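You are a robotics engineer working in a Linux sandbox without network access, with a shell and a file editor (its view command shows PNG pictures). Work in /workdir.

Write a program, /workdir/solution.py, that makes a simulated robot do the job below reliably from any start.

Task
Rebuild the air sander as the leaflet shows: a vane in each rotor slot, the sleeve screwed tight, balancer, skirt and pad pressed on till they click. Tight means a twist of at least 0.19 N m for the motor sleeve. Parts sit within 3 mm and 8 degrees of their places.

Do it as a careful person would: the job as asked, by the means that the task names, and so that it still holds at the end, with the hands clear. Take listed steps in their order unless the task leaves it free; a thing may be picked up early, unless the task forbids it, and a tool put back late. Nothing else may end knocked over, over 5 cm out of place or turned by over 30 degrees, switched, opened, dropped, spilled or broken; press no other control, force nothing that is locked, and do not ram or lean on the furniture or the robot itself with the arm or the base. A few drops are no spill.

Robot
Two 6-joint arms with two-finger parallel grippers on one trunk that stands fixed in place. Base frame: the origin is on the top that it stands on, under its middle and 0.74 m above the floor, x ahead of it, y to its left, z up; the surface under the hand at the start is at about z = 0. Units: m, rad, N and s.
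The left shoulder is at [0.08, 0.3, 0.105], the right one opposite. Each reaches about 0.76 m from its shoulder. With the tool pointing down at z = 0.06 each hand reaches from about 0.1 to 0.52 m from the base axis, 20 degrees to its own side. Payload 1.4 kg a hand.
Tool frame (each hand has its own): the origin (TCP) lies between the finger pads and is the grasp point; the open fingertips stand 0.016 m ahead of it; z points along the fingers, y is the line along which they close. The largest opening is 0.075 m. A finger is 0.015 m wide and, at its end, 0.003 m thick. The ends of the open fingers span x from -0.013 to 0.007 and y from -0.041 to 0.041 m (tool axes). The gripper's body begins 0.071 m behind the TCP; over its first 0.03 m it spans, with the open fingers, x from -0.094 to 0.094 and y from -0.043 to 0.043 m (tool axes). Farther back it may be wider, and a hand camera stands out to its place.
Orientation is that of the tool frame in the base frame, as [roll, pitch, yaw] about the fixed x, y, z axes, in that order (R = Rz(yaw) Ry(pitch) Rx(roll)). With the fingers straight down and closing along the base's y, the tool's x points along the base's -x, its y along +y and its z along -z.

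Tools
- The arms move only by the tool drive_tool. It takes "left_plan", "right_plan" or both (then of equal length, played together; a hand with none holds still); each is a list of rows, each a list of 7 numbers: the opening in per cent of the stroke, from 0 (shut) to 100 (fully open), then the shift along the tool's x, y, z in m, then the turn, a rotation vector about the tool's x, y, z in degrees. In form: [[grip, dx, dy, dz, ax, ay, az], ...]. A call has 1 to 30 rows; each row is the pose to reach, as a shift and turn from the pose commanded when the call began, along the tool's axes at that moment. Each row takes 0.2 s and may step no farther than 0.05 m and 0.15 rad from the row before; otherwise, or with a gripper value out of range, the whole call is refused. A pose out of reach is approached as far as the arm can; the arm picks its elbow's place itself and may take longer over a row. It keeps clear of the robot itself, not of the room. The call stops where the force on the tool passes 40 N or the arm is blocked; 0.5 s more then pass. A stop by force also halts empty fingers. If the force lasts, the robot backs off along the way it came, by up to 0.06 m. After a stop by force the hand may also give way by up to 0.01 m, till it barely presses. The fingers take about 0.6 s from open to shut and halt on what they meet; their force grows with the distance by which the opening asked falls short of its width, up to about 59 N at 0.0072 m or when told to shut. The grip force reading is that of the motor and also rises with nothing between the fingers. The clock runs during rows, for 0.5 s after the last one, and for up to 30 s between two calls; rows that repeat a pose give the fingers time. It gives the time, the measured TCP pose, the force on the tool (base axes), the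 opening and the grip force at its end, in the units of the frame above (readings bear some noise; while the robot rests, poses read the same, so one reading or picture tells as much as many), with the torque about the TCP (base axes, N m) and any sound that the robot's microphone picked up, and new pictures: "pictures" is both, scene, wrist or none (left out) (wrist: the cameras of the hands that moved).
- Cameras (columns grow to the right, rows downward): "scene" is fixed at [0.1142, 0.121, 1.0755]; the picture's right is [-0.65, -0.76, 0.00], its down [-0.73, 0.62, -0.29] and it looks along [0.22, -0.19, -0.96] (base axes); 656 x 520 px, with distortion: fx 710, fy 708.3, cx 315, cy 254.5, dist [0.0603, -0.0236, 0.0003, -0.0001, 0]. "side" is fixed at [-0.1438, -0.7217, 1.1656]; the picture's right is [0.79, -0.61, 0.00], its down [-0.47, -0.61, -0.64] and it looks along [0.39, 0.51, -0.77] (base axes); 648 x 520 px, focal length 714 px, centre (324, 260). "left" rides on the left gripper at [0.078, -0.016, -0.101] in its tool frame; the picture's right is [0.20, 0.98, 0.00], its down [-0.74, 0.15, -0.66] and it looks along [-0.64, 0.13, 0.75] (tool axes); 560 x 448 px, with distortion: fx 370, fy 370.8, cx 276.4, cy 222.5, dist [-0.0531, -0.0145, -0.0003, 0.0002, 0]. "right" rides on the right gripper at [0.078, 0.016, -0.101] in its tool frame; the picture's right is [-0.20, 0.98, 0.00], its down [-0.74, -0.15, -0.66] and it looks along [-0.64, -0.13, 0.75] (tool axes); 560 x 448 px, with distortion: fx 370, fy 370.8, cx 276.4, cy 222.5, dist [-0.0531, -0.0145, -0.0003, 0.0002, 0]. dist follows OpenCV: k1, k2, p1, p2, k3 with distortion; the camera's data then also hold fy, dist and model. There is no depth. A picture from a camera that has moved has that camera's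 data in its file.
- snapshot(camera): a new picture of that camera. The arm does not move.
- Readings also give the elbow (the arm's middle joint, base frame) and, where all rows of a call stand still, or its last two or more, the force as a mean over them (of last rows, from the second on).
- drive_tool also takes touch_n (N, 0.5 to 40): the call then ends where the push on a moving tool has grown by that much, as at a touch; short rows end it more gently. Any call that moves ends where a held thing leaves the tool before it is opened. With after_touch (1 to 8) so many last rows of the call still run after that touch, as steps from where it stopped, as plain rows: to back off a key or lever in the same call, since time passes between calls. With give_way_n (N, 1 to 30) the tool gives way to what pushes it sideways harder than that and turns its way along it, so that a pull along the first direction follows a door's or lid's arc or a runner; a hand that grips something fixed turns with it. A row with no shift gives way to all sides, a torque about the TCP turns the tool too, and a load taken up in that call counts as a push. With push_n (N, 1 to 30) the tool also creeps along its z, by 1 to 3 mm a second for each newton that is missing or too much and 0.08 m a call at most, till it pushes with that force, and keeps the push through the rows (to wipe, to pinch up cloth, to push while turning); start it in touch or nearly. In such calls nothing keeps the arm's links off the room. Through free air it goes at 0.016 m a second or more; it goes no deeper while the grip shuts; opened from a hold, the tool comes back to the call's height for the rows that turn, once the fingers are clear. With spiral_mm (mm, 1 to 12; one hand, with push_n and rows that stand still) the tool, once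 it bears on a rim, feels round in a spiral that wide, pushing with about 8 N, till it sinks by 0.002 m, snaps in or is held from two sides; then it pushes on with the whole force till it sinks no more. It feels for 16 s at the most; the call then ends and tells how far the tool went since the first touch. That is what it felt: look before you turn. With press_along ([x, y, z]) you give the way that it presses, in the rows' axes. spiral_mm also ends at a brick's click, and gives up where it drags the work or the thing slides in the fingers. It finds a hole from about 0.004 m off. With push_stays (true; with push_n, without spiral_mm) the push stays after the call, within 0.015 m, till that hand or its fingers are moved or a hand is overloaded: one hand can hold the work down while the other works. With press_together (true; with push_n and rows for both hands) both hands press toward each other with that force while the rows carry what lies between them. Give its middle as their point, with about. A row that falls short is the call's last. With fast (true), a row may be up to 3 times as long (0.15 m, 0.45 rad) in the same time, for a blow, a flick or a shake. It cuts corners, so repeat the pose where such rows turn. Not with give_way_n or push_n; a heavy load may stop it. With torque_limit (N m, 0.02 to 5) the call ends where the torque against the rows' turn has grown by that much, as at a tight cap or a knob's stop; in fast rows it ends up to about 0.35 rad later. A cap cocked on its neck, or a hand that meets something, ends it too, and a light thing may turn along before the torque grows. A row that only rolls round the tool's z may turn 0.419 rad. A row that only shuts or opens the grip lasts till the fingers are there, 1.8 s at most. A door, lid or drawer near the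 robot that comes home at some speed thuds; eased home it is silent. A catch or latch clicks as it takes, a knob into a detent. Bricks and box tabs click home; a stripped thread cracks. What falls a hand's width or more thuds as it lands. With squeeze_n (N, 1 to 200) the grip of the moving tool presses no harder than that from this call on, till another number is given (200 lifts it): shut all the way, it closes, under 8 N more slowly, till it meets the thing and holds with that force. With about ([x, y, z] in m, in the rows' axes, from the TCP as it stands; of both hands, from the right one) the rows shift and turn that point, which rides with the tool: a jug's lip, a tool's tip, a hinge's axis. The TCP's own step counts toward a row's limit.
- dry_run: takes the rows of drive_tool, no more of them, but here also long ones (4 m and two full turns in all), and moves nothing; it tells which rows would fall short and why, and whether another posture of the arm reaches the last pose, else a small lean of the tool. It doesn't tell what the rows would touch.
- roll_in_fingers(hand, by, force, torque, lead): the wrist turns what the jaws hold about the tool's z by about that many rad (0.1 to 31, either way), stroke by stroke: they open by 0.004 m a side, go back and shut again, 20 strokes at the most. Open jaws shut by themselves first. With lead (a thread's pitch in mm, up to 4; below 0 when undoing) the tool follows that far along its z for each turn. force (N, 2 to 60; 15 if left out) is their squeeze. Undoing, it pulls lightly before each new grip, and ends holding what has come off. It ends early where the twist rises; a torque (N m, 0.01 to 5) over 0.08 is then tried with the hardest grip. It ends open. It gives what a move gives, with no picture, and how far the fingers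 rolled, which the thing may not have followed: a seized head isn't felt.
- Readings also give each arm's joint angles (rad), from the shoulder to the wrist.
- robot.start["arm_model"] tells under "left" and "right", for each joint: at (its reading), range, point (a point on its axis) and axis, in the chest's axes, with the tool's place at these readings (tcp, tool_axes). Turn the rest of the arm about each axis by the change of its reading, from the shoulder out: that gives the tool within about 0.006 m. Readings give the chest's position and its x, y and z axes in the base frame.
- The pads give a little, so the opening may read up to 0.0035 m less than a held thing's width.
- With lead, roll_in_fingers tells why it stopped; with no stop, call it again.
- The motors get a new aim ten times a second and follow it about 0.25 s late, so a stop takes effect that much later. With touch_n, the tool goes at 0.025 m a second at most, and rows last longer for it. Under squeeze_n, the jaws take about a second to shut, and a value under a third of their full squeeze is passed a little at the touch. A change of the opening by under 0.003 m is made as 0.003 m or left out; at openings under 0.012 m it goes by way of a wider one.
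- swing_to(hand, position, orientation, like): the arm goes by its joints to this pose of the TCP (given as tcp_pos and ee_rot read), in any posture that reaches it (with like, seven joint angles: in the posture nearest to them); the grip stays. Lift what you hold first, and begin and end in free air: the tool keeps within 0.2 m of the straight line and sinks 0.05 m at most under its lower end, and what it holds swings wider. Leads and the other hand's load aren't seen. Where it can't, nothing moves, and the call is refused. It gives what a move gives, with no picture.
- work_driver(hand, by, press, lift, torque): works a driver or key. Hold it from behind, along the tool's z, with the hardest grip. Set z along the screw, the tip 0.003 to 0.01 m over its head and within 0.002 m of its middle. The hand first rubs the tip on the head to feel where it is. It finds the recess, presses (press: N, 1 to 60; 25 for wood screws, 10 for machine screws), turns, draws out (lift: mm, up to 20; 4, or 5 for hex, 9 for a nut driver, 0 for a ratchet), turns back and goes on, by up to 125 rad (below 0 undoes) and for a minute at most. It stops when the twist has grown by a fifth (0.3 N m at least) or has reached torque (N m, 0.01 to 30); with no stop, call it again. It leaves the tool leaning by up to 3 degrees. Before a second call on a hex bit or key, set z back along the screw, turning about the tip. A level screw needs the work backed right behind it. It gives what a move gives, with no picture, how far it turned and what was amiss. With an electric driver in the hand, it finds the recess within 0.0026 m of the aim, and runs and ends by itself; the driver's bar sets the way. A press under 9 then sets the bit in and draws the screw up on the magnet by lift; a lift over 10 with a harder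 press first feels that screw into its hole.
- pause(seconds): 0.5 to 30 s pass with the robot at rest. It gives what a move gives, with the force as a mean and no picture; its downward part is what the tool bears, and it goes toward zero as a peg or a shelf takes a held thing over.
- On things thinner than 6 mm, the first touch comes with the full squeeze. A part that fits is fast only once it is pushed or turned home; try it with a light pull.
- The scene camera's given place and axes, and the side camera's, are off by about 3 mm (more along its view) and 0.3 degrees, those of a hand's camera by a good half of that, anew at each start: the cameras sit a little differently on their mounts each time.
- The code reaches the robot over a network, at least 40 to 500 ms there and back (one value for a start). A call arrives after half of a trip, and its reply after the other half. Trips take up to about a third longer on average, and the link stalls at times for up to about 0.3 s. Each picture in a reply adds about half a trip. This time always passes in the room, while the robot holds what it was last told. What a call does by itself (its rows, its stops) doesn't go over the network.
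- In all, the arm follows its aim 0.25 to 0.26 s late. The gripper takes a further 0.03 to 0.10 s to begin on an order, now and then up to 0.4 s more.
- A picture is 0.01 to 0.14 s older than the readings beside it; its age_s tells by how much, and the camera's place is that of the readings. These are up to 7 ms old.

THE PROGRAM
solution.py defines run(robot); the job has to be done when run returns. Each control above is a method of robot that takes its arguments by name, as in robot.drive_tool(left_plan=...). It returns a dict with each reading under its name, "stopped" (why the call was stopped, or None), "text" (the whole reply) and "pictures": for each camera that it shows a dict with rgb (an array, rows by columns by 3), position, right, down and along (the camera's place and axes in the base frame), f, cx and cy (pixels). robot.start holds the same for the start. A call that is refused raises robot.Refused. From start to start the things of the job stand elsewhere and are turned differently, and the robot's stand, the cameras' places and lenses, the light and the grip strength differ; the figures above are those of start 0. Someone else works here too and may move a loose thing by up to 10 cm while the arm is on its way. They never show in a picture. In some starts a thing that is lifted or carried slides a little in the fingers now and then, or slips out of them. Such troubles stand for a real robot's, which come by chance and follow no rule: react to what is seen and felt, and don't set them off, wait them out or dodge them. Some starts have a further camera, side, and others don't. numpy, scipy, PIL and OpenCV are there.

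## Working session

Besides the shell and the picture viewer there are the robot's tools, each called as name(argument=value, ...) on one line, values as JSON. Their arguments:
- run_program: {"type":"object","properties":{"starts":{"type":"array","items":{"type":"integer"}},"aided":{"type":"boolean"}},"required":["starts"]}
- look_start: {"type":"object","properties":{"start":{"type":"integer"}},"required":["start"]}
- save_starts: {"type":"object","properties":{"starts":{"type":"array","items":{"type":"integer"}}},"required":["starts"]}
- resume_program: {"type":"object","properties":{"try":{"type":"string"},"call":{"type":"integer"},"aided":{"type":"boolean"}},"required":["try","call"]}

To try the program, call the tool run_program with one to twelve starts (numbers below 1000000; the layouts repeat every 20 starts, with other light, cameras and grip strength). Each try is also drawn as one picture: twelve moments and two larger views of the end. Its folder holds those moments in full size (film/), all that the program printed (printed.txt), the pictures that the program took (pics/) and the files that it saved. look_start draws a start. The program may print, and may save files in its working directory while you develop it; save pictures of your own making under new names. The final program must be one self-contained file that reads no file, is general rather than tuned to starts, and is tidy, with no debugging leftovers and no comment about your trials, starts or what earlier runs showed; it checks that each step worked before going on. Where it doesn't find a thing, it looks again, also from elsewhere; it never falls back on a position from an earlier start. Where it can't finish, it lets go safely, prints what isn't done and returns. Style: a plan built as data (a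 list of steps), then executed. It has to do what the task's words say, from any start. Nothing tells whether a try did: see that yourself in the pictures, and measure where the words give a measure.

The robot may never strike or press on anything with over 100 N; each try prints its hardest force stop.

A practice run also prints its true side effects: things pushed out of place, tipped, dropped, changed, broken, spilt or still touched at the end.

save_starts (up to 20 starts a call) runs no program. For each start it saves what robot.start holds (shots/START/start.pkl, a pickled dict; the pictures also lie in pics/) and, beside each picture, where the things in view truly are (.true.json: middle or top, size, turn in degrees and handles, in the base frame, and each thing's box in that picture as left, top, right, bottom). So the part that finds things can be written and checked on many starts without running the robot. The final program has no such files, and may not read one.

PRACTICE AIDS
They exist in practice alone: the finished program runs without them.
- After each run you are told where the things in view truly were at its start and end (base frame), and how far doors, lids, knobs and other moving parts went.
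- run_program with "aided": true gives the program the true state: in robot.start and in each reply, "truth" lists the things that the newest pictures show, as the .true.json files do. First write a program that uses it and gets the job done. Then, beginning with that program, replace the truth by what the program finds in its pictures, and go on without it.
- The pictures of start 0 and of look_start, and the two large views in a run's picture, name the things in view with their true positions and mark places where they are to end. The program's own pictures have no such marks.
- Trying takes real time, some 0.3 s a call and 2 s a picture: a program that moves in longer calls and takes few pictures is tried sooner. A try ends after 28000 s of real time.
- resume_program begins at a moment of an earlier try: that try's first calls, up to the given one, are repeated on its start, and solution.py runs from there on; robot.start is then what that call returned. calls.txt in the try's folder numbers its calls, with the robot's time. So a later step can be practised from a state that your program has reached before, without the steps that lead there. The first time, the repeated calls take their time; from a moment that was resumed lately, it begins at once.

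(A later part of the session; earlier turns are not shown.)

```bash
cd /workdir; cat src/d_chain.py src/e_arm.py src/f_cell.py
```

```text
# ---------------------------------------------------------------- arms

JOINTS = [0, 1, 3, 4, 5, 6]


class Chain:
    """The kinematics of one arm as its motors read. Works on single postures and on stacks of them."""

    def __init__(self, start, hand):
        model = start["arm_model"][hand]
        chest = pose(np.array(start["chest axes"]).T, start["chest position"])
        self.at, self.range = np.array(model["at"])[JOINTS], np.array(model["range"])[JOINTS]
        self.point = apply(chest, np.array(model["point"])[JOINTS])
        self.axis = np.array([unit(chest[:3, :3] @ model["axis"][j]) for j in JOINTS])
        u, _, v = np.linalg.svd(np.array(model["tool_axes"]).T)
        self.tool = chest @ pose(u @ v, model["tcp"])
        self.screws = np.zeros((6, 4, 4))
        for screw, axis, point in zip(self.screws, self.axis, self.point):
            screw[:3, :3], screw[:3, 3] = skew(axis), np.cross(point, axis)

    def links(self, q):
        """The tool's pose, and a point and the direction of each joint's axis."""
        angle = (np.asarray(q) - self.at)[..., None, None]
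        steps = np.eye(4) + np.sin(angle) * self.screws + (1 - np.cos(angle)) * (self.screws @ self.screws)
        T, points, axes = np.eye(4), [], []
        for i in range(6):
            T = T @ steps[..., i, :, :]
            points.append(T[..., :3, :3] @ self.point[i] + T[..., :3, 3])
            axes.append(T[..., :3, :3] @ self.axis[i])
        return T @ self.tool, np.stack(points, -2), np.stack(axes, -2)

    def forward(self, q):
        return self.links(q)[0]

    def jacobian(self, q, point=None):
        T, points, axes = self.links(q)
        point = T[..., None, :3, 3] if point is None else point
        return T, np.concatenate([np.cross(axes, point - points), axes], -1).swapaxes(-1, -2)

    def inverse(self, goal, q=None):
        """The joint angles for a tool pose, and how far they stay inside their ranges (negative: no such posture)."""
        if q is None:
            q = np.tile(self.at, goal.shape[:-2] + (1,))
            to, now = goal[..., :2, 3] - self.point[0, :2], self.tool[:2, 3] - self.point[0, :2]
            q[..., 0] += (np.arctan2(to[..., 1], to[..., 0]) - np.arctan2(now[1], now[0])) * self.axis[0, 2]
            twist = self.forward(q)[..., :3, :3].swapaxes(-1, -2) @ goal[..., :3, :3]
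            spin = np.arctan2(twist[..., 1, 0] - twist[..., 0, 1], twist[..., 0, 0] + twist[..., 1, 1])
            q[..., 5] += spin * np.sign(self.axis[5] @ self.tool[:3, 2])
        q = q + np.zeros(goal.shape[:-2] + (6,))
        for _ in range(25):
            T, J = self.jacobian(q)
            error = np.concatenate([goal[..., :3, 3] - T[..., :3, 3], rotvec(goal[..., :3, :3] @ T[..., :3, :3].swapaxes(-1, -2))], -1)
            miss = np.abs(error).max(-1)
            if miss.max() < 1e-6:
                break
            Jt = J.swapaxes(-1, -2)
            step = np.linalg.solve(Jt @ J + 1e-5 * np.eye(6), Jt @ error[..., None])[..., 0]
            q = q + step / np.maximum(1, np.abs(step).max(-1, keepdims=True) / 0.4)
        middle = self.range.mean(1)
        q = middle + wrap(q - middle)
        return q, np.where(miss < 1e-4, self.margin(q), -9.0)

    def margin(self, q):
        return np.minimum(q - self.range[:, 0], self.range[:, 1] - q).min(-1)


STIFFNESS = np.array([80.0, 80, 80, 10, 10, 10])
LAG = np.array([[7.5, 16, 13, 17, 14.5, 16], [-7.5, -19, -19, -17, -14.5, -16]]) * 1e-3
SLACK = np.array([3, 1, 1, 1, 2, 1]) * 1e-3
JITTER = np.array([4.5, 2.5, 2.5, 2.2, 6, 2.0]) * 1e-3
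ROW_SHIFT, ROW_TURN, ROWS = 0.047, 0.14, 30


class Failed(Exception):
    """A step, or one try at it, did not work."""


class Arm:
    """One arm: what its motors aim at, how they lag, and what the pictures have shown of its true pose."""

    def __init__(self, cell, hand):
        self.cell, self.hand, self.chain = cell, hand, Chain(cell.robot.start, hand)
        self.side = 1 if hand == "left" else -1
        self.q = self.aim = None
        self.lag, self.slack, self.driven = LAG.copy(), np.zeros(6), np.zeros(6)
        self.base, self.tip, self.local, self.mount = np.eye(4), np.eye(4), np.eye(4), MOUNT[hand]
        self.offset, self.play = np.zeros(6), -np.array([3, 0, 0, 0, 2, 1]) * 1e-3
        self.cov = np.diag(np.r_[[0.02] * 6, [0.003] * 6, [0.005] * 3, [0.05] * 3, [0.008, 0.008, 0.004], [0.01] * 3] ** 2)
        self.opening, self.gap = STROKE, STROKE
        self.load, self.grip, self.hold, self.weight = None, None, None, 0.0

    def read(self, reply):
        R = Rotation.from_euler("xyz", reply[self.hand + "_ee_rot"]).as_matrix()
        q, _ = self.chain.inverse(pose(R, reply[self.hand + "_tcp_pos"]), np.array(reply[self.hand + "_joint angles"])[JOINTS])
        if self.q is not None:
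            step = q - self.q
            real = (np.abs(step) > 0.004) | (self.driven * step > 0.001)
            self.slack = np.clip(self.slack + step * real / SLACK, -1, 1)
        self.driven = np.zeros(6)
        self.q, self.gap = q, max(reply[self.hand + "_finger_gap"], 0.0)

    # Where the tool truly is, in the station's frame.

    def model(self, q):
        return self.base @ self.chain.forward(q + self.offset + self.play * self.slack) @ self.tip

    def pose(self, q=None):
        return self.local @ self.model(self.q if q is None else q)

    def posture(self, T, near=None):
        """The joint readings at which the tool has a pose, and their margin to the joints' ends."""
        extra = self.offset + self.play * self.slack
        q, margin = self.chain.inverse(inv(self.local @ self.base) @ T @ inv(self.tip), None if near is None else near + extra)
        return q - extra, np.where((margin > -9) & self.unfolded(q), self.chain.margin(q - extra), -9.0)

    def jacobian(self, point, q=None):
        q = self.q if q is None else q
        _, J = self.chain.jacobian(q + self.offset, apply(inv(self.base), point))
        return np.kron(np.eye(2), self.base[:3, :3]) @ J

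    @property
    def foot(self):
        return apply(self.base, self.chain.point[0])

    def heading(self, point):
        return np.arctan2(*(point - self.foot)[1::-1])

    def camera(self):
        """The camera's pose by the model, its covariance, and how it changes with the model's numbers."""
        T = self.model(self.q)
        eye = apply(T, self.mount[:3, 3])
        J, lever = self.jacobian(eye), [np.block([[np.eye(3), -skew(eye - p)], [np.zeros((3, 3)), np.eye(3)]]) for p in (T[:3, 3], self.foot)]
        slopes = np.hstack([J, J * self.slack, lever[0] @ np.kron(np.eye(2), T[:3, :3]), lever[1]])
        return T @ self.mount, slopes @ self.cov @ slopes.T + spread_of(0.6 * MM, 0.0025), slopes

    def learn(self, seen, cov):
        """Takes in the camera's pose as a picture shows it."""
        T, prior, slopes = self.camera()
        gain = self.cov @ slopes.T @ np.linalg.inv(prior)
        change = gain @ twist_to(seen, T, T[:3, 3])
        self.cov = self.cov - gain @ (prior - cov) @ gain.T
        self.offset, self.play = self.offset + change[:6], self.play + change[6:12]
        self.tip = self.tip @ pose(rot(change[15:18]), change[12:15])
        self.base = moved(self.base, change[18:], self.foot)
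        self.local = seen @ inv(self.model(self.q) @ self.mount)

    # What the arm takes up.

    def bodies(self, q=None, gap=None, grown=0.0):
        return [(jaws(round((self.gap if gap is None else gap) / MM), grown) + PALM + WRIST, self.pose(q))]

    def limbs(self, q=None):
        """Points along the arm from the elbow to the palm."""
        q = self.q if q is None else q
        T, points, _ = self.chain.links(q + self.offset)
        line = apply(self.base, np.r_[points[2:5], [apply(T, [-0.03, 0, -0.13])]])
        return np.concatenate([np.linspace(a, b, 5) for a, b in zip(line, line[1:])])

    def unfolded(self, q, lenience=0.0):
        """Whether the hand and its camera keep away from the arm's own base and from the trunk."""
        T = self.chain.forward(q)
        points = (T[..., None, :3, :3] @ np.array([[0.088, 0, -0.11], [0, 0, 0]])[..., None])[..., :2, 0] + T[..., None, :2, 3]
        return (np.linalg.norm(points - self.chain.point[0, :2], axis=-1).min(-1) > 0.108 - lenience) & (np.linalg.norm(points, axis=-1).min(-1) > 0.123 - lenience)

    # Moving.

    def send(self, aims, leeway=0.12, **options):
        """Has the motors aim at these postures one row after another."""
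        steps = [self.aim]
        for aim in np.clip(aims, *self.chain.range.T):
            a, b = self.chain.forward(np.array([steps[-1], aim]))
            size = max(np.linalg.norm(b[:3, 3] - a[:3, 3]) / ROW_SHIFT, np.linalg.norm(rotvec(a[:3, :3].T @ b[:3, :3])) / ROW_TURN)
            steps += list(np.linspace(steps[-1], aim, 2 if size < 1 else int(size * 1.1) + 2)[1:])
        for first in range(1, len(steps), ROWS):
            chunk = np.array(steps[first:first + ROWS])
            rows = inv(self.chain.forward(self.aim)) @ self.chain.forward(chunk)
            plan = np.c_[np.full(len(rows), self.opening / STROKE * 100), rows[:, :3, 3], rotvec(rows[:, :3, :3]) / DEG]
            reply = self.cell.call("drive_tool", pictures="none", **{self.hand + "_plan": plan.tolist()}, **options)
            self.aim = chunk[-1]
            if reply["stopped"] or np.abs(self.aim - self.q).max() > leeway:
                self.swing(self.q)
                raise Failed(f"the {self.hand} arm was stopped: {reply['stopped'] or 'it fell short'}")

    def swing(self, q):
        T = self.chain.forward(q)
        self.cell.call("swing_to", hand=self.hand, position=T[:3, 3].tolist(), orientation=Rotation.from_matrix(T[:3, :3]).as_euler("xyz").tolist())
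        self.aim = q

    def follow(self, path, wait=2, preload=0.0, free=True):
        """Moves through the postures, aiming ahead of each joint by its friction. preload adds to the aim."""
        path, start = np.array(path), self.q
        aims, way = [], np.zeros(6)
        for step, q, extra in zip(np.diff(np.r_[[start], path], axis=0), path, np.zeros(path.shape) + preload):
            way = np.where(np.abs(step) > 1e-4, np.sign(step), way)
            aims.append(q + self.lead(way) + self.bearing(q) + extra)
        self.driven = way
        self.send(aims + aims[-1:] * wait, 0.12 if free else 0.6)
        wanted, went = path[-1] - start, self.q - start
        if free and np.abs(wanted).max() < 0.08:
            gain = np.where(went * way < 0.001, 0.8, 0.3) * (wanted * way > 0.001)
            self.lag += gain * np.clip(wanted - went, -0.005, 0.005) * [way > 0, way < 0]
            self.lag = np.clip(self.lag, LAG - 0.012, LAG + 0.012)
        dbg.moved(self, wanted, went, free)  #D

    def lead(self, way):
        """How far the aim has to lead each joint for it to move this way, or to rest."""
        return np.choose(np.sign(way).astype(int) + 1, [self.lag[1], self.lag.mean(0), self.lag[0]])

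    def bearing(self, q):
        """How far the aim has to lead for the arm to bear its load."""
        return self.push(self.pose(q)[:3, 3], UP * self.weight, q=q) if self.weight else 0.0

    def push(self, point, force, torque=(0, 0, 0), q=None):
        """How far the aim has to lead for the tool to give a force and a torque at a point."""
        return np.r_[force, torque] @ self.jacobian(point, q) / STIFFNESS

    def line(self, goal, step=0.012, start=None):
        """The postures along a straight line to a pose."""
        T, near = self.pose(start), self.q if start is None else start
        twist = twist_to(goal, T, T[:3, 3])
        n = int(max(np.linalg.norm(twist[:3]) / step, np.linalg.norm(twist[3:]) / 0.1)) + 1
        path, margin = self.posture(np.array([moved(T, twist * (k + 1) / n, T[:3, 3]) for k in range(n)]), near)
        if margin.min() < -0.02:
            raise Failed(f"the {self.hand} arm cannot reach there")
        return path

    def slide(self, goal, step=0.012):
        self.follow(self.line(goal, step))

    def best_step(self, twist, point, weights):
        """The joint step for a small twist of a point. Each joint that moves adds jitter, so few are used."""
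        J, wanted = weights @ self.jacobian(point), weights @ twist
        best = wanted @ wanted, np.zeros(6)
        for choice in range(1, 64):
            used = [j for j in range(6) if choice >> j & 1]
            step = np.zeros(6)
            step[used] = np.linalg.solve(J[:, used].T @ J[:, used] + 30 * np.eye(len(used)), J[:, used].T @ wanted)
            cost = ((J @ step - wanted) ** 2).sum() + ((J[:, used] * JITTER[used]) ** 2).sum() * 0.5
            if cost < best[0] and self.chain.margin(self.q + step) > 0:
                best = cost, step
        return best[1]

    def settle(self, goal, point, spread, tries=5):
        """Nudges the tool until it is at the goal within the spread, a covariance about the point."""
        weights = np.linalg.cholesky(np.linalg.inv(spread)).T
        for _ in range(tries):
            twist = twist_to(goal, self.pose(), point)
            step = self.best_step(twist, point, weights)
            if np.linalg.norm(weights @ twist) < 1 or not step.any():
                break
            self.follow([self.q + step])

    def set_opening(self, opening, squeeze=None):
        self.opening = opening
        self.send([self.q + self.lag.mean(0) + self.bearing(self.q)] * 2, 0.6, **({} if squeeze is None else {"squeeze_n": squeeze}))


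# ---------------------------------------------------------------- the cell: looking and getting about

class Lost(Failed):
    """A part is not where it was thought to be."""

    def __init__(self, part, where):
        super().__init__(f"the {part.kind} is not {where}")
        self.part = part


class Part:
    """A part of the sander and what is known of it."""

    def __init__(self, kind):
        self.kind, self.solids = kind, SHAPES[kind]
        self.cloud = np.concatenate([s.cloud for s in self.solids])
        self.height, self.radius = self.cloud[:, 2].max(), np.hypot(*self.cloud[:, :2].T).max()
        self.period = {"rotor": SLOT_PITCH, "vane": np.pi, "balancer": 2 * np.pi}.get(kind, 1e-6)
        self.T, self.last, self.seated, self.clicked = None, None, False, False

    def like(self, T, other):
        """Of the poses in which the part looks as it does at T, the one nearest to the other."""
        angle = yaw(inv(T) @ other)
        return T @ turn(z=angle - wrap(angle, self.period))

    def lose(self):
        if self.T is not None:
            self.T, self.last = None, self.T

    def middle(self, T=None):
        return apply(self.T if T is None else T, [0, 0, self.height / 2])

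    def find(self, views, T, prior, others, tries=3, log=True):
        """The part's best fit in the pictures, near a pose."""
        views = [view.red for view in views] if self.kind == "vane" else views
        fit = locate(views, self.solids, T, prior, self.middle(T), others, tries)
        log and dbg.fitted(self, views, fit, T, others)  #D
        return fit


class Cell:
    """The robot, the station and the parts. Poses are in the station's frame: on the table under the sander's axis."""

    def __init__(self, robot):
        self.robot = robot
        self.arms = [Arm(self, hand) for hand in HANDS]
        self.parts = [Part(kind) for kind in SHAPES for _ in range(SLOTS if kind == "vane" else 1)]
        self.room = [(TABLE, np.eye(4)), (LEAFLET, shift(0.175, -0.11)), (LEAFLET, shift(0.175, 0.11))]
        for arm in self.arms:
            arm.read(robot.start)

    def call(self, name, **arguments):
        try:
            reply = getattr(self.robot, name)(**arguments)
        except self.robot.Refused as refusal:
            raise Failed(f"{name} was refused: {refusal}") from None
        dbg.called(self, name, arguments, reply)  #D
        for arm in self.arms:
            arm.read(reply)
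            if arm.load and any(sound in str(reply.get("heard")) for sound in ("snap", "click")):
                arm.load.clicked = True
        return reply

    def other(self, arm):
        return self.arms[arm is self.arms[0]]

    def part(self, kind):
        return next(part for part in self.parts if part.kind == kind)

    def things(self, *leave_out):
        """The parts that rest somewhere, as bodies."""
        held = [arm.load for arm in self.arms]
        return [(p.solids, p.T) for p in self.parts if p.T is not None and p not in held and p not in leave_out]

    def carried(self, *leave_out):
        return [(arm.load.solids, arm.pose() @ arm.hold) for arm in self.arms if arm.load and arm.load not in leave_out]

    def obstacles(self, *leave_out):
        return [(STATION, np.eye(4))] + self.room + self.things(*leave_out)

    # Looking.

    def find_mount(self, arm, picture):
        """Corrects the camera's place on the hand from the fingers in its picture."""
        view = View(picture)
        view.T, view.screens = MOUNT[arm.hand], [(PALM, np.eye(4))]
        fit = locate([view], fingers(round(arm.gap / MM, 1)), np.eye(4), spread_of(1.7 * MM, 0.003), view.eye)
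        arm.mount = inv(fit.T) @ MOUNT[arm.hand]

    def look(self, arm):
        """A picture from the hand, with the camera's pose taken from the station in it."""
        view = View(self.call("snapshot", camera=arm.hand)["pictures"][arm.hand])
        own, hands = fingers(round(arm.gap / MM * 2) / 2, 0.7) + PALM, self.other(arm).bodies(grown=2.0)
        for _ in range(3):
            view.T, prior, _ = arm.camera()
            view.screens = [(own, view.T @ inv(arm.mount))] + hands
            fit = locate([view], STATION, np.eye(4), prior, view.eye, self.things() + self.carried(), tries=2)
            rough = np.trace(prior[3:, 3:]) > 0.02 ** 2
            if fit.quality < 0.42 or fit.count < (150 if rough else 20):
                arm.local = np.eye(4)
                break
            arm.learn(inv(fit.T) @ view.T, fit.cov + (prior * 0.02 if rough else 0))
            if not rough:
                break
        view.T, view.screens = arm.pose() @ arm.mount, [(own, arm.pose())] + hands
        dbg.looked(self, arm, view, fit, prior)  #D
        return view

    def aim_camera(self, arm, point, distance, elevation, beside=()):
        """Takes the hand to where its camera sees a point and leaves the other arm room for the postures beside."""
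        choices = list(itertools.product((0, 0.3, -0.3, 0.6, -0.6, 0.9, -0.9), (0, 0.15, -0.15, -0.3, -0.45), (0, 0.025, 0.05, 0.08), (0.12, 0.3, -0.05)))
        choices.sort(key=lambda c: abs(c[0]) * 0.7 + abs(c[1]) * 2 + c[2] * 12 + abs(c[3] - 0.12))
        poses = []
        for swerve, steeper, farther, below in choices:
            heading, angle = arm.heading(point) + swerve, elevation + steeper
            R = tool_axes(heading, 0.86 - angle + below)
            eye = point + (distance + farther) * (UP * np.sin(angle) - toward(heading) * np.cos(angle))
            poses.append(pose(R, eye - R @ (arm.mount[:3, 3] * [1, 0, 1])))
        free = (q for q, margin in zip(*arm.posture(np.array(poses)))
                if margin > 0.04 and self.room_for(arm, q, self.obstacles(), 0.016) >= 0.016 and all(self.apart(arm, q, b) > 0.01 for b in beside))
        arm.opening = STROKE
        for q in itertools.islice(free, 12):
            if self.way(arm, q, alone=not beside):
                return self.travel(arm, q)
        raise Failed(f"the {arm.hand} camera cannot get a view")

    # Getting about.

    def room_for(self, arm, q, bodies, enough, gap=None):
        """How far the hand and its load stay from the bodies at a posture."""
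        (solids, T), = arm.bodies(q, gap)
        room = clearance(solids, T, bodies, enough)
        return clearance(arm.load.solids, T @ arm.hold, bodies, room) if arm.load else room

    def apart(self, arm, q, other_q=None):
        """How much room is left between the arms beyond what the robot keeps by itself."""
        other = self.other(arm)
        limbs, hands = [arm.limbs(q), other.limbs(other_q)], arm.bodies(q) + other.bodies(other_q)
        crosswise = min(s.distance(apply(inv(T), points)).min() for (_, T), points in zip(hands, limbs[::-1]) for s in PALM + WRIST)
        return min(np.linalg.norm(limbs[0][:, None] - limbs[1], axis=2).min() - 0.13, crosswise - 0.07, clearance(*hands[0], hands[1:], 0.05) - 0.022)

    def raised(self, arm, q, level, radius=0.0):
        """The posture lifted by shoulder and elbow until the tool is at least at a level, and so far from the arm's base."""
        q, place = q.copy(), arm.pose(q)[:3, 3]
        rise = max(level - place[2], 0) * UP + max(radius - np.linalg.norm((place - arm.foot)[:2]), 0) * toward(arm.heading(place))
        for _ in range(4):
            q[1:3] += np.linalg.lstsq(arm.jacobian(arm.pose(q)[:3, 3], q)[:3, 1:3], rise / 4, rcond=None)[0]
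        return np.clip(q, *(arm.chain.range + [0.02, -0.02]).T) if rise.any() else q

    def between(self, arm, a, b, step):
        size = max(np.linalg.norm(arm.pose(a)[:3, 3] - arm.pose(b)[:3, 3]), np.abs(b - a).max() * 0.28)
        return list(np.linspace(a, b, int(size / step) + 2)[1:]) if size > 0 else []

    def way(self, arm, goal, alone=False):
        """The corners of a way to a posture that keeps clear of everything, or None."""
        bodies, ends = self.obstacles(), [arm.q, goal]
        rooms = [self.room_for(arm, q, bodies, 0.015) - 0.001 for q in ends]
        places = [arm.pose(q)[:3, 3] for q in ends]
        closest = min(0, self.apart(arm, arm.q) - 0.002)

        def free(q, lenience):
            place = arm.pose(q)[:3, 3]
            wanted = min(0.014, *[room + 0.12 * max(np.linalg.norm(place - p) + min(room, 0) * 3 - lenience, 0) for room, p in zip(rooms, places)])
            return (self.room_for(arm, q, bodies, max(wanted, 0)) >= wanted and arm.limbs(q)[:, 2].min() > 0.09
                    and (alone or self.apart(arm, q) >= closest) and (arm.unfolded(q, 0.012) or not arm.unfolded(arm.q, 0.01)))

        levels = [0.0, 0.07, 0.1, 0.13, 0.16, 0.19, 0.22, 0.26]
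        if np.linalg.norm((places[0] - places[1])[:2]) > 0.08:
            levels = levels[3 if arm.load else 2:]
        for lenience, radius, level in itertools.product((0.005, 0.06), (0.0, 0.24, 0.29), levels):
            corners = [arm.q] + [self.raised(arm, q, level, radius) for q in ends] + [goal]
            if all(free(q, lenience) for a, b in zip(corners, corners[1:]) for q in self.between(arm, a, b, 0.011)):
                return corners
        return None

    def travel(self, arm, goal):
        """Takes the arm to a posture. The other arm makes way if it has to."""
        corners = self.way(arm, goal)
        if corners is None and self.way(arm, goal, alone=True) is not None:
            other = self.other(arm)
            self.go(other, self.way(other, self.parking(other)))
            corners = self.way(arm, goal)
        self.go(arm, corners)

    def go(self, arm, corners):
        if corners is None:
            raise Failed(f"there is no free way for the {arm.hand} arm")
        legs = [self.between(arm, a, b, 0.035) for a, b in zip(corners, corners[1:])]
        path = [q for leg in legs for q in leg + leg[-1:]]
        if path:
            arm.follow(path, wait=1)

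    def park(self, arm):
        self.travel(arm, self.parking(arm))

    def parking(self, arm, bearing=0.15):
        bearing *= arm.side
        return arm.posture(pose(tool_axes(bearing, 0.45), arm.foot * [1, 1, 0] + toward(bearing) * 0.28 + UP * 0.2))[0]
```

```bash
cd /workdir; cat src/g_find.py src/h_hand.py
```

```text
# ---------------------------------------------------------------- finding things

# Tool poses from which a hand's camera sees its half of the table: the bearing, radius and height from the arm's base,
# the lean and the swerve.
SURVEY = [(-0.6, 0.28, 0.18, 0.09, 0.0), (-0.6, 0.28, 0.22, 0.26, 0.5), (-1.2, 0.22, 0.18, 0.09, 0.5), (-1.2, 0.22, 0.14, 0.26, 1.0),
          (-0.3, 0.17, 0.14, 0.09, 1.5), (0.0, 0.22, 0.18, 0.26, 1.0), (0.0, 0.28, 0.22, 0.44, 0.0)]

# The least and the most of a part's picture that is blue, golden and dark.
COLOURS = {"rear plate": ((0, 0.3, 0), (0.1, 1, 0.6)), "rotor": ((0, 0, 0), (0.15, 0.25, 0.9)), "cylinder": ((0, 0, 0), (0.1, 0.25, 0.7)),
           "front plate": ((0.35, 0, 0), (1, 0.1, 0.7)), "sleeve": ((0, 0, 0.3), (0.2, 0.2, 1)), "balancer": ((0, 0, 0), (0.1, 0.2, 0.5)),
           "skirt": ((0, 0, 0), (0.1, 0.25, 0.4)), "pad": ((0, 0.22, 0), (0.1, 1, 0.85))}
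TURNS = {"rotor": np.arange(3) * SLOT_PITCH / 3, "balancer": np.arange(8) * np.pi / 4}


def spots(view, bodies, feet):
    """The clusters of edge pixels on the table that neither the station nor the bodies explain."""
    rows, columns = view.rgb.shape[:2]
    grid = np.dstack(np.meshgrid(np.arange(1.5, columns, 4), np.arange(1.5, rows, 4)))
    places = view.on_level(grid.reshape(-1, 2), BOARD_TOP + MM)
    free = (np.abs(places[:, :2] - [-0.02, 0]) < [0.3, 0.58]).all(1) & (np.linalg.norm(places - view.eye, axis=1) < 0.55)
    free &= np.abs(places[:, None, :2] - np.array(feet)[:, :2]).max(2).min(1) > 0.075
    free[free] = ~hidden(places[free], view.eye, [(SANDER, np.eye(4))] + bodies + view.screens)
    free = cv2.erode(np.kron(free.reshape(grid.shape[:2]), np.ones((4, 4), np.uint8))[:rows, :columns], np.ones((9, 9)))
    for a, b in (pair for slab in SLABS for pair in itertools.combinations(slab.cloud[:8], 2)):
        if (a != b).sum() == 1:
            line = np.linspace(a, b, 40)
            uv = view.project(line[(line - view.eye) @ view.T[:3, 2] > 0.08])
            cv2.polylines(free, [uv[view.inside(uv, -60)].round().astype(np.int32)], False, 0, 9)
    step = np.sqrt(sum(cv2.Sobel(view.smooth, -1, *d, scale=0.125) ** 2 for d in ((1, 0), (0, 1))).sum(2))
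    edges = (step > 9) & (free > 0)
    count, labels = cv2.connectedComponents(cv2.dilate(edges.astype(np.uint8), cv2.getStructuringElement(cv2.MORPH_ELLIPSE, (11, 11))))
    for label in range(1, count):
        uv = np.argwhere((labels == label) & edges)[:, ::-1].astype(np.int32)
        centre, sides, _ = cv2.minAreaRect(uv)
        sides = np.array(sides) * np.linalg.norm(view.on_level([centre], 0.02)[0] - view.eye) / view.f[0]
        if len(uv) > 40 and sides.min() > 0.011 and sides.max() > 0.02:
            yield uv, centre


def rests(part, view, pixel):
    """The ways in which a part may rest behind a pixel, each a pose and its covariance."""
    cloud = part.cloud - [0, 0, part.height / 2]

    def at(R, level, tilts):
        T = pose(R, view.on_level([pixel], level - (cloud @ R[2]).min())[0]) @ shift(z=-part.height / 2)
        return T, spread_of([8 * MM, 8 * MM, 1.5 * MM], [tilts, tilts, 0.25])

    here = part.middle(at(np.eye(3), BOARD_TOP / 2, 0)[0])
    beyond = BOARD.planes[:, :2] @ here[:2] + np.where(BOARD.planes[:, 2] == 0, BOARD.planes[:, 3], -9)
    outward, out = BOARD.planes[beyond.argmax(), :3], beyond.max()
    levels = [BOARD_TOP] * int(out < 0.015) + [0.0] * int(out > -0.005) + [PLATE_TOP] * int(PLATE.distance(here[None] * [1, 1, 0] + UP * 0.02)[0] < 0)
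    turns = [rot([0, 0, angle]) for angle in TURNS.get(part.kind, [0])]
    ways = [at(R, level, 0.01) for level in levels for R in turns]
    if -0.012 < out < part.radius + 0.012:
        ways += [at(rot(np.cross(UP, outward) * angle) @ R, 0.0, 0.1) for angle in (0.28, 0.52) for R in turns]
    if part.kind == "rotor":
        ways += [at(rot([0, 0, angle]) @ rot([0, np.pi / 2, 0]), level, 0.15) for level in levels for angle in np.arange(12) * np.pi / 6]
    return ways


def colour_match(part, view, T, others):
    """How well the colours in a part's outline suit the part, from 0 to 1."""
    uv = np.argwhere(view.silhouette(apply(T, part.cloud)))[:, ::-1]
    if len(uv) < 50:
        return 0.0
    uv = uv[::len(uv) // 150 + 1]
    uv = uv[~hidden(view.on_level(uv, part.middle(T)[2]), view.eye, others + view.screens)]
    if len(uv) < 15:
        return 0.0
    pixels = view.smooth[uv[:, 1], uv[:, 0]]
    (red, green, blue), dark = np.log(pixels + 4).T, pixels[:, 1] < 70
    shares = np.mean([blue - red > 0.3, (2 * green - red - blue > 0.16) & (red - blue > 0.2) & ~dark, dark], 1)
    least, most = COLOURS[part.kind]
    return max(1 - 4 * np.maximum(np.maximum(least - shares, shares - most), 0).sum(), 0)


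class Finder(Cell):
    """Finds the station and the parts."""

    def find_station(self):
        """Places the arms in the station's frame, by a fixed camera."""
        cameras = [name for name in ("scene", "side") if name in self.robot.start["pictures"]]
        for bearing, camera in itertools.product((0.15, 0.7, -0.3), cameras):
            for arm in self.arms:
                arm.swing(self.parking(arm, bearing))
            views = [View(reply["pictures"][camera]) for reply in (self.robot.start, self.call("snapshot", camera=camera))]
            prior = spread_of([0.035, 0.035, 0.003], [0.004, 0.004, 0.03])
            fits = [locate(views, STATION, shift(x, y), prior, np.array([x, y, 0]), tries=2)
                    for x in (0.27, 0.34, 0.41) for y in np.arange(-0.2, 0.21, 0.08)]
            fit = max(fits, key=lambda fit: fit.score)
            dbg.say("station", fit.quality, fit.T[:3, 3] * 1e3, yaw(fit.T))  #D
            if fit.quality > 0.38:
                for arm in self.arms:
                    arm.base = inv(pose(rot([0, 0, yaw(fit.T)]), fit.T[:3, 3] * [1, 1, 0]))
                return
        raise Failed("the sander is not to be seen")

    def look_at(self, arm, point, distance, elevation):
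        """A list with a picture of a point, or an empty one where the arm cannot get a view."""
        try:
            self.aim_camera(arm, point, distance, elevation)
        except Failed:
            return []
        return [self.look(arm)]

    def survey(self, arm, variant):
        """Pictures of the arm's half of the table."""
        views = self.look_at(arm, UP * 0.04, 0.27, 0.75)
        for bearing, radius, height, lean, swerve in SURVEY:
            bearing = (bearing + (0, 0.2, -0.2)[variant % 3]) * arm.side
            q, margin = arm.posture(pose(tool_axes(bearing + swerve * arm.side, lean), arm.foot * [1, 1, 0] + toward(bearing) * radius + UP * height))
            corners = self.way(arm, q) if margin > -0.1 else None
            if corners:
                self.go(arm, corners)
                views.append(self.look(arm))
        self.park(arm)
        return views

    def find_leaflet(self, views):
        prior = spread_of([0.004, 0.02, 0.001], [0.001, 0.001, 0.02])
        fits = [locate(views, SHEET, shift(0.185, y), prior, np.array([0.185, y, 0]), [(STATION, np.eye(4))], 2) for y in np.arange(-0.1, 0.11, 0.04)]
        fit = max(fits, key=lambda fit: fit.score)
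        dbg.say("leaflet", fit.quality, fit.T[:3, 3] * 1e3)  #D
        if fit.quality > 0.55 and fit.count > 100:
            self.room[1:] = [(LEAFLET, fit.T)]

    def possible(self, part, T):
        """Whether a part can rest at a pose: not sunk into the board, nor in another part's place."""
        points = apply(T, part.cloud)
        sunk = (points[:, 2] < BOARD_TOP / 2) & (BOARD.distance(points * [1, 1, 0] + UP * BOARD_TOP / 2) < -5.9 * MM)
        return not sunk.any() and all(np.linalg.norm(part.middle(T) - p.middle()) > 0.7 * (part.radius + p.radius)
                                      for p in self.parts if p.T is not None and p is not part)

    def missing(self):
        return [part for part in self.parts if part.T is None]

    def identify(self, views):
        """Looks for the missing parts among all that is unexplained in the pictures."""
        known, found = self.things() + self.carried(), []
        others = [(STATION, np.eye(4))] + known
        parts = [part for part in self.missing() if part.kind != "vane"]
        for view in views if parts else ():
            for (uv, centre), part in itertools.product(spots(view, known + self.room[1:], [arm.foot for arm in self.arms]), parts):
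                for T, prior in rests(part, view, centre):
                    fit = locate([view], part.solids, T, prior, part.middle(T), others, tries=1)
                    explained = cv2.dilate(view.silhouette(apply(fit.T, part.cloud)), np.ones((7, 7)))[uv[:, 1], uv[:, 0]].mean()
                    score = fit.score * explained * min(fit.count / 80, 1)
                    if score > 0.22:
                        found.append((score * colour_match(part, view, fit.T, others), part, fit.T))
        confirmed = []
        for score, part, T in sorted(found, key=lambda entry: -entry[0]):
            if score > 0.22 and sum(part is entry[1] for entry in confirmed) < 12:
                fit = Fit(views, part.solids, T, spread_of(3 * MM, 0.04), part.middle(T), others)
                confirmed.append((np.sqrt(score * max(fit.score, 0)), part, fit.T))
                dbg.conf.append((score, fit.score, part, fit.T))  #D
        for score, part, T in sorted(confirmed, key=lambda entry: -entry[0]):
            if part.T is None and score > 0.33 and self.possible(part, T):
                part.T = T
                dbg.say("found", part.kind, score, T[:3, 3] * 1e3, "tilt", tilt(T) / DEG)  #D

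    def identify_vanes(self, views):
        """Looks for the missing vanes in the rack."""
        for T in RACK_PLACES:
            vane = next((part for part in self.missing() if part.kind == "vane"), None)
            if vane and self.possible(vane, T):
                fit = vane.find(views, T, spread_of(MM, 0.02), self.obstacles(), 1)
                if fit.quality > 0.25 and fit.count > 15:
                    vane.T = T

    def find_parts(self, variant=0):
        """Looks the whole table over for the missing parts."""
        views = [view for arm in self.arms if not arm.load for view in self.survey(arm, variant)]
        if len(self.room) > 2:
            self.find_leaflet(views)
        self.identify_vanes(views)
        self.identify(views)
        self.identify(views)

    def sight(self, part, view):
        """Finds a resting part anew in a close picture, in whatever way it rests now."""
        old = part.last if part.T is None else part.T
        others, slim = self.obstacles(part) + self.carried(), part.kind == "vane"
        ways = [(old, spread_of((1.2 if slim else 4) * MM, [0.03, 0.03, 0.08]))]
        if not slim and np.hypot(*old[:2, 3]) > 0.03:
            ways += [(old @ turn(z=angle), spread_of(4 * MM, [0.05, 0.05, 0.2], old[:3, :3])) for angle in TURNS.get(part.kind, [])]
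            pixels = [centre for _, centre in spots(view, self.things(part) + self.room[1:], [arm.foot for arm in self.arms])]
            ways += [way for pixel in pixels + [view.project(part.middle(old))] for way in rests(part, view, pixel)]
        fits = [part.find([view], T, prior, others, 2, False) for T, prior in ways]
        scores = [fit.score * min(fit.count / (15 if slim else 60), 1) * (slim or colour_match(part, view, fit.T, others)) for fit in fits]
        fit = fits[np.argmax(scores)]
        dbg.fitted(part, [view], fit, old, others); dbg.say("sight", part.kind, max(scores), np.argmax(scores), len(ways))  #D
        if max(scores) < 0.28:
            raise Lost(part, "where it was")
        part.T = part.like(fit.T, old)

    def find_again(self, part):
        """Looks for a part round its last place, then all over the table."""
        if part.last is not None:
            place = part.middle(part.last)
            for arm in sorted(self.arms, key=lambda arm: np.linalg.norm(arm.foot - place)):
                if not arm.load and np.linalg.norm(arm.foot - place) < 0.6:
                    for view in self.look_at(arm, place, 0.27, 0.8):
                        try:
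                            return self.sight(part, view)
                        except Lost:
                            continue
        for variant in (1, 2, 0):
            self.find_parts(variant)
            if part.T is not None:
                return
        raise Failed(f"the {part.kind} is not to be found")
# ---------------------------------------------------------------- picking and placing

# A part's width in the jaws, the height of the fingertips over its foot and how far ahead of its axis they take it (mm),
# the usual lean of the tool (degrees) and the part's weight (N).
Grip = namedtuple("Grip", "width floor ahead lean weight")
GRIPS = {"rear plate": Grip(39.6, 6.8, 0, 22, 1.6), "rotor": Grip(10, 32, 0, 22, 0.9), "cylinder": Grip(39.8, 5, 0, 22, 0.55),
         "vane": Grip(3, 9, -4.6, 33, 0), "front plate": Grip(39.8, 1.8, 0, 22, 0.35), "sleeve": Grip(55, 26, 0, 30, 0.8),
         "balancer": Grip(10, 13, 0, 14, 0.3), "skirt": Grip(57, 2.5, 0, 14, 0.1), "pad": Grip(50.3, 9, 0, 14, 0.2)}
ROTOR_BODY = Grip(28, 11.8, 0, 90, 0.9)
PAD_DEPTH, BACK_OFF, LYING = 6.3 * MM, 0.04, 1.0
SPINS = np.arange(24) * np.pi / 12

Move = namedtuple("Move", "arm grip grasp goal spare cost")


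def grasp(grip, azimuth, lean):
    """The tool's pose in a part's frame."""
    R = tool_axes(azimuth, lean)
    drop = PAD_DEPTH * np.cos(lean) + JAW_FRONT * abs(np.sin(lean))
    centre = toward(azimuth) * grip.ahead * MM + UP * (grip.floor * MM + drop) + [PIN * (grip is GRIPS["balancer"]), 0, 0]
    return pose(R, centre - R[:, 2] * (TIP - PAD_DEPTH))


def opening(grip, spare):
    return min(grip.width * MM + spare, STROKE)


def strain(arm, poses):
    """How awkward each of a stack of tool poses is for the arm; infinite if it is out of reach."""
    flat = poses.reshape(-1, 4, 4)
    _, first, back = np.unique(flat.reshape(-1, 16).round(4) + 0.0, axis=0, return_index=True, return_inverse=True)
    q, margin = arm.posture(flat[first])
    cost = 0.3 * q[:, 5] ** 2 + (q[:, 4] - np.pi / 2) ** 2 + 5 * np.maximum(0.25 - margin, 0)
    cost += 3 * np.linalg.norm(flat[first, :2, 3] - arm.foot[:2], axis=1)
    return np.where((margin > 0.05) & (flat[first, 2, 2] < -0.45), cost, np.inf)[back].reshape(poses.shape[:-2])


class Handler(Finder):
    """Picks parts up and puts them down."""

    def fits(self, part, T, G, gap, apart, near=0.3 * MM):
        """Whether the open hand has room round a part, and on its way there."""
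        solids = jaws(round(gap / MM)) + PALM + WRIST
        fixed = [(STATION, np.eye(4))] + self.room + [(p.solids, p.T) for p in self.parts if p.seated and p is not part]
        loose = self.things(part, *[p for p in self.parts if p.seated])
        poses = [T @ G @ shift(z=-back) for back in (0, BACK_OFF / 2, BACK_OFF)]
        return all(clearance(solids, P, fixed, near) >= near and clearance(solids, P, loose, apart) >= apart for P in poses)

    def plan(self, part, T, goals, above):
        """The best move of a part from a pose to one of the goals, which it has to reach from so far above; or None."""
        grip = GRIPS[part.kind]
        if part.kind == "vane":
            choices = list(itertools.product([grip], (0, np.pi), (grip.lean, grip.lean + 4)))
        elif tilt(T) > LYING:
            azimuths = np.arctan2(T[2, 1], T[2, 0]) + np.array([0, np.pi])
            choices = list(itertools.product([grip], azimuths, (48, 54, 60, 70, 80, 90)))
            choices += itertools.product([ROTOR_BODY] if part.kind == "rotor" else [], azimuths, (-100, -90, -80, 80, 90, 100))
        else:
            choices = list(itertools.product([grip], SPINS, grip.lean + np.array([0, 8, 16, -8, -16] + [24, 32] * int(tilt(T) > 0.15))))
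        grasps = np.array([grasp(grip, azimuth, lean * DEG) for grip, azimuth, lean in choices])
        moves = []
        for arm in self.arms:
            cost = np.maximum(strain(arm, T @ grasps), strain(arm, T @ grasps @ shift(z=-BACK_OFF)))
            cost += [abs(abs(lean) - grip.lean) * 0.03 for grip, _, lean in choices]
            some = np.flatnonzero(np.isfinite(cost))
            if len(some):
                there = np.array(goals)[None] @ grasps[some, None]
                cost = cost[some, None] + strain(arm, there) + strain(arm, shift(z=above) @ there)
                moves += [(cost[i, k], arm, some[i], k) for i, k in np.argwhere(np.isfinite(cost))]
        moves.sort(key=lambda move: move[0])
        for spare, apart in ((0.018, 4 * MM), (0.008, 1 * MM)):
            can_pick = functools.cache(lambda i: self.fits(part, T, grasps[i], opening(choices[i][0], spare), apart))
            for cost, arm, i, k in moves:
                grip = choices[i][0]
                if can_pick(i) and self.fits(part, goals[k], grasps[i], opening(grip, 0.009), 2 * MM):
                    return Move(arm, grip, grasps[i], goals[k], spare, cost + (spare < 0.01))
        return None

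    def refresh(self, part, views, shifts, turns):
        """Corrects a resting part's pose from pictures."""
        others = self.obstacles(part) + self.carried()
        fit = part.find(views, part.T, spread_of(shifts, turns), others)
        if fit.quality < 0.33 or fit.count < 15:
            raise Lost(part, "where it was")
        part.T = fit.T
        return fit

    def measure(self, arm, views, loose=False):
        """Corrects how the load sits in the jaws."""
        part, tool = arm.load, arm.pose()
        others = self.obstacles() + self.carried(part)
        for wide in ((True,) if loose else (False, True)):
            shifts, turns = ([2.5, 0.7, 2.5], [0.012, 0.07, 0.012]) if wide else ([0.8, 0.5, 0.8], [0.008, 0.015, 0.008])
            fit = part.find(views, tool @ arm.hold, spread_of(np.array(shifts) * MM, turns, tool[:3, :3]), others)
            if fit.quality > (0.33 if wide else 0.45) and fit.count >= 15:
                arm.hold = inv(tool) @ fit.T
                return fit
        raise Lost(part, "to be seen in the jaws")

    def approach(self, part, move):
        """Brings the open jaws in front of a part. Tells whether the part still is as the move was planned for."""
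        arm, expected = move.arm, part.T
        arm.set_opening(opening(move.grip, move.spare), 200)
        self.travel(arm, arm.posture(part.T @ move.grasp @ shift(z=-BACK_OFF))[0])
        self.sight(part, self.look(arm))
        change = twist_to(part.T, expected, part.middle(expected))
        return np.linalg.norm(change[:3]) < 7 * MM and np.linalg.norm(change[3:]) < 0.17

    def take(self, part, move):
        """Shuts the jaws on a resting part."""
        arm, G, slim = move.arm, move.grasp, part.kind == "vane"
        arm.slide(shift(z=2 * MM) @ part.T @ G)
        for _ in range(3):
            self.refresh(part, [self.look(arm)], (0.6 if slim else 1.5) * MM, 0.012)
            goal = part.T @ G
            point = apply(goal, [0, 0, TIP])
            off = np.linalg.norm(twist_to(goal, arm.pose(), point)[:3])
            arm.settle(goal, point, spread_of(np.array([1.0, 1.0, 0.9]) * MM, 0.03))
            if off < 4 * MM:
                break
        arm.hold = inv(arm.pose()) @ part.T
        arm.hold[1, 3] = inv(G)[1, 3]
        arm.grip = move.grip
        arm.set_opening(0.0)
        dbg.say("shut", part.kind, arm.gap * 1e3, dbg.last[arm.hand + "_grip_force"])  #D
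        if not self.grips(arm):
            arm.set_opening(opening(move.grip, move.spare))
            raise Lost(part, "between the jaws")
        arm.load = part

    def grips(self, arm):
        return -5 * MM < arm.gap - arm.grip.width * MM < 2 * MM

    def lift(self, arm):
        """Lifts the load a little, or all the way where it sits on the sander, and sees how it is held."""
        T = arm.pose() @ arm.hold
        arm.weight = arm.grip.weight
        arm.slide(shift(z=max(0.02, 0.147 - T[2, 3]) if np.hypot(*T[:2, 3]) < 0.03 else 0.02) @ arm.pose())
        self.measure(arm, [self.look(arm)], loose=True)
        dbg.say("hold", arm.hold[:3, 3] * 1e3, "gap", arm.gap * 1e3)  #D

    def height(self, arm, goal):
        """How far the load is over the goal."""
        return (arm.pose() @ arm.hold)[2, 3] - goal[2, 3]

    def sink(self, arm, depth):
        """Lowers the load by the shoulder alone, which keeps it on its line."""
        step = np.eye(6)[1] * -depth / arm.jacobian((arm.pose() @ arm.hold)[:3, 3])[2, 1]
        arm.follow(np.linspace(arm.q, arm.q + step, int(abs(depth) / (3 * MM)) + 2)[1:], free=False)

    def release(self, arm, spare=0.009):
        part = arm.load
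        part.T = arm.pose() @ arm.hold
        arm.weight = 0.0
        arm.set_opening(opening(arm.grip, spare))
        arm.load = None
        arm.slide(shift(z=0.008) @ arm.pose() @ shift(z=-0.025))

    def best_goal(self, arm, goals, above):
        """The goal that is easiest to reach with the load as it is held, or None."""
        tools = np.array(goals) @ inv(arm.hold)
        cost = strain(arm, tools) + strain(arm, shift(z=above) @ tools)
        for k in np.argsort(cost):
            if np.isfinite(cost[k]) and self.fits(arm.load, goals[k], inv(arm.hold), opening(arm.grip, 0.004), MM, -MM):
                return goals[k]
        return None

    def free_rests(self, part, T):
        """For each free place on the board, the nearest to T first, the poses in which the part may be laid there."""
        axis = unit(T[:3, 2] * [1, 1, 0]) if tilt(T) > LYING else UP
        R = rot(np.cross(T[:3, 2], axis) / np.sinc(np.arccos(min(T[:3, 2] @ axis, 1)) / np.pi)) @ T[:3, :3]
        centred = pose(R) @ shift(z=-part.height / 2)
        level = BOARD_TOP - apply(centred, part.cloud)[:, 2].min()
        ball = [box(-1, 1, -1, 1, -1, 1, use=unseen)]
        bodies, wanted = [(STATION[1:], np.eye(4))] + self.room[1:] + self.things(part), np.hypot(part.radius, part.height / 2) + 0.018
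        places = [np.array([x, y, 0.025]) for x in np.arange(-0.11, 0.13, 0.03) for y in np.arange(-0.32, 0.32, 0.03)]
        for place in sorted(places, key=lambda place: np.linalg.norm(place - T[:3, 3])):
            if clearance(ball, shift(*place), bodies, wanted) >= wanted:
                yield [shift(*place[:2], level) @ turn(z=angle) @ centred for angle in SPINS[::2]]

    def lay_down(self, arm, goal):
        """Lays the load on the board."""
        self.travel(arm, arm.posture(shift(z=0.015) @ goal @ inv(arm.hold))[0])
        self.measure(arm, [self.look(arm)])
        arm.slide(shift(z=0.004) @ goal @ inv(arm.hold), 0.006)
        self.sink(arm, self.height(arm, goal) + 3 * MM)
        self.release(arm, 0.018)

    def put_aside(self, arm):
        for goals in self.free_rests(arm.load, arm.pose() @ arm.hold):
            goal = self.best_goal(arm, goals, 0.02)
            if goal is not None:
                return self.lay_down(arm, goal)
        raise Failed(f"there is no place to put the {arm.load.kind}")

    def stopover(self, part, goals, above):
        """A move to a place on the board from which the part can go on to one of the goals."""
        moves = []
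        for options in itertools.islice(self.free_rests(part, part.T), 0, 60, 3):
            onward = [(self.plan(part, T, goals, above), T) for T in options[::1 if part.period > 0.1 else 12]]
            for second, T in sorted((entry for entry in onward if entry[0]), key=lambda entry: entry[0].cost)[:3]:
                first = self.plan(part, part.T, [T] if part.period > 0.1 else options, 0.02)
                moves += [first._replace(cost=first.cost + 2 * second.cost)] if first else []
            if len(moves) > 8:
                break
        if not moves:
            raise Failed(f"the {part.kind} cannot be reached")
        return min(moves, key=lambda move: move.cost)

    def fetch(self, part, goals, above):
        """Picks a part up in such a way that it can go to one of the goals."""
        for _ in range(6):
            direct = self.plan(part, part.T, goals, above)
            move = direct or self.stopover(part, goals, above)
            dbg.say("plan", part.kind, move.arm.hand, "direct" if direct else "stopover", "lean %.0f" % (np.arccos(-move.grasp[2, 2]) / DEG), move.cost, move.spare, move.arm.posture(part.T @ move.grasp)[0], move.arm.posture(move.goal @ move.grasp)[0])  #D
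            if self.approach(part, move):
                self.take(part, move)
                self.lift(move.arm)
                if direct:
                    return
                self.lay_down(move.arm, move.goal)
        raise Failed(f"the {part.kind} could not be picked up")
```

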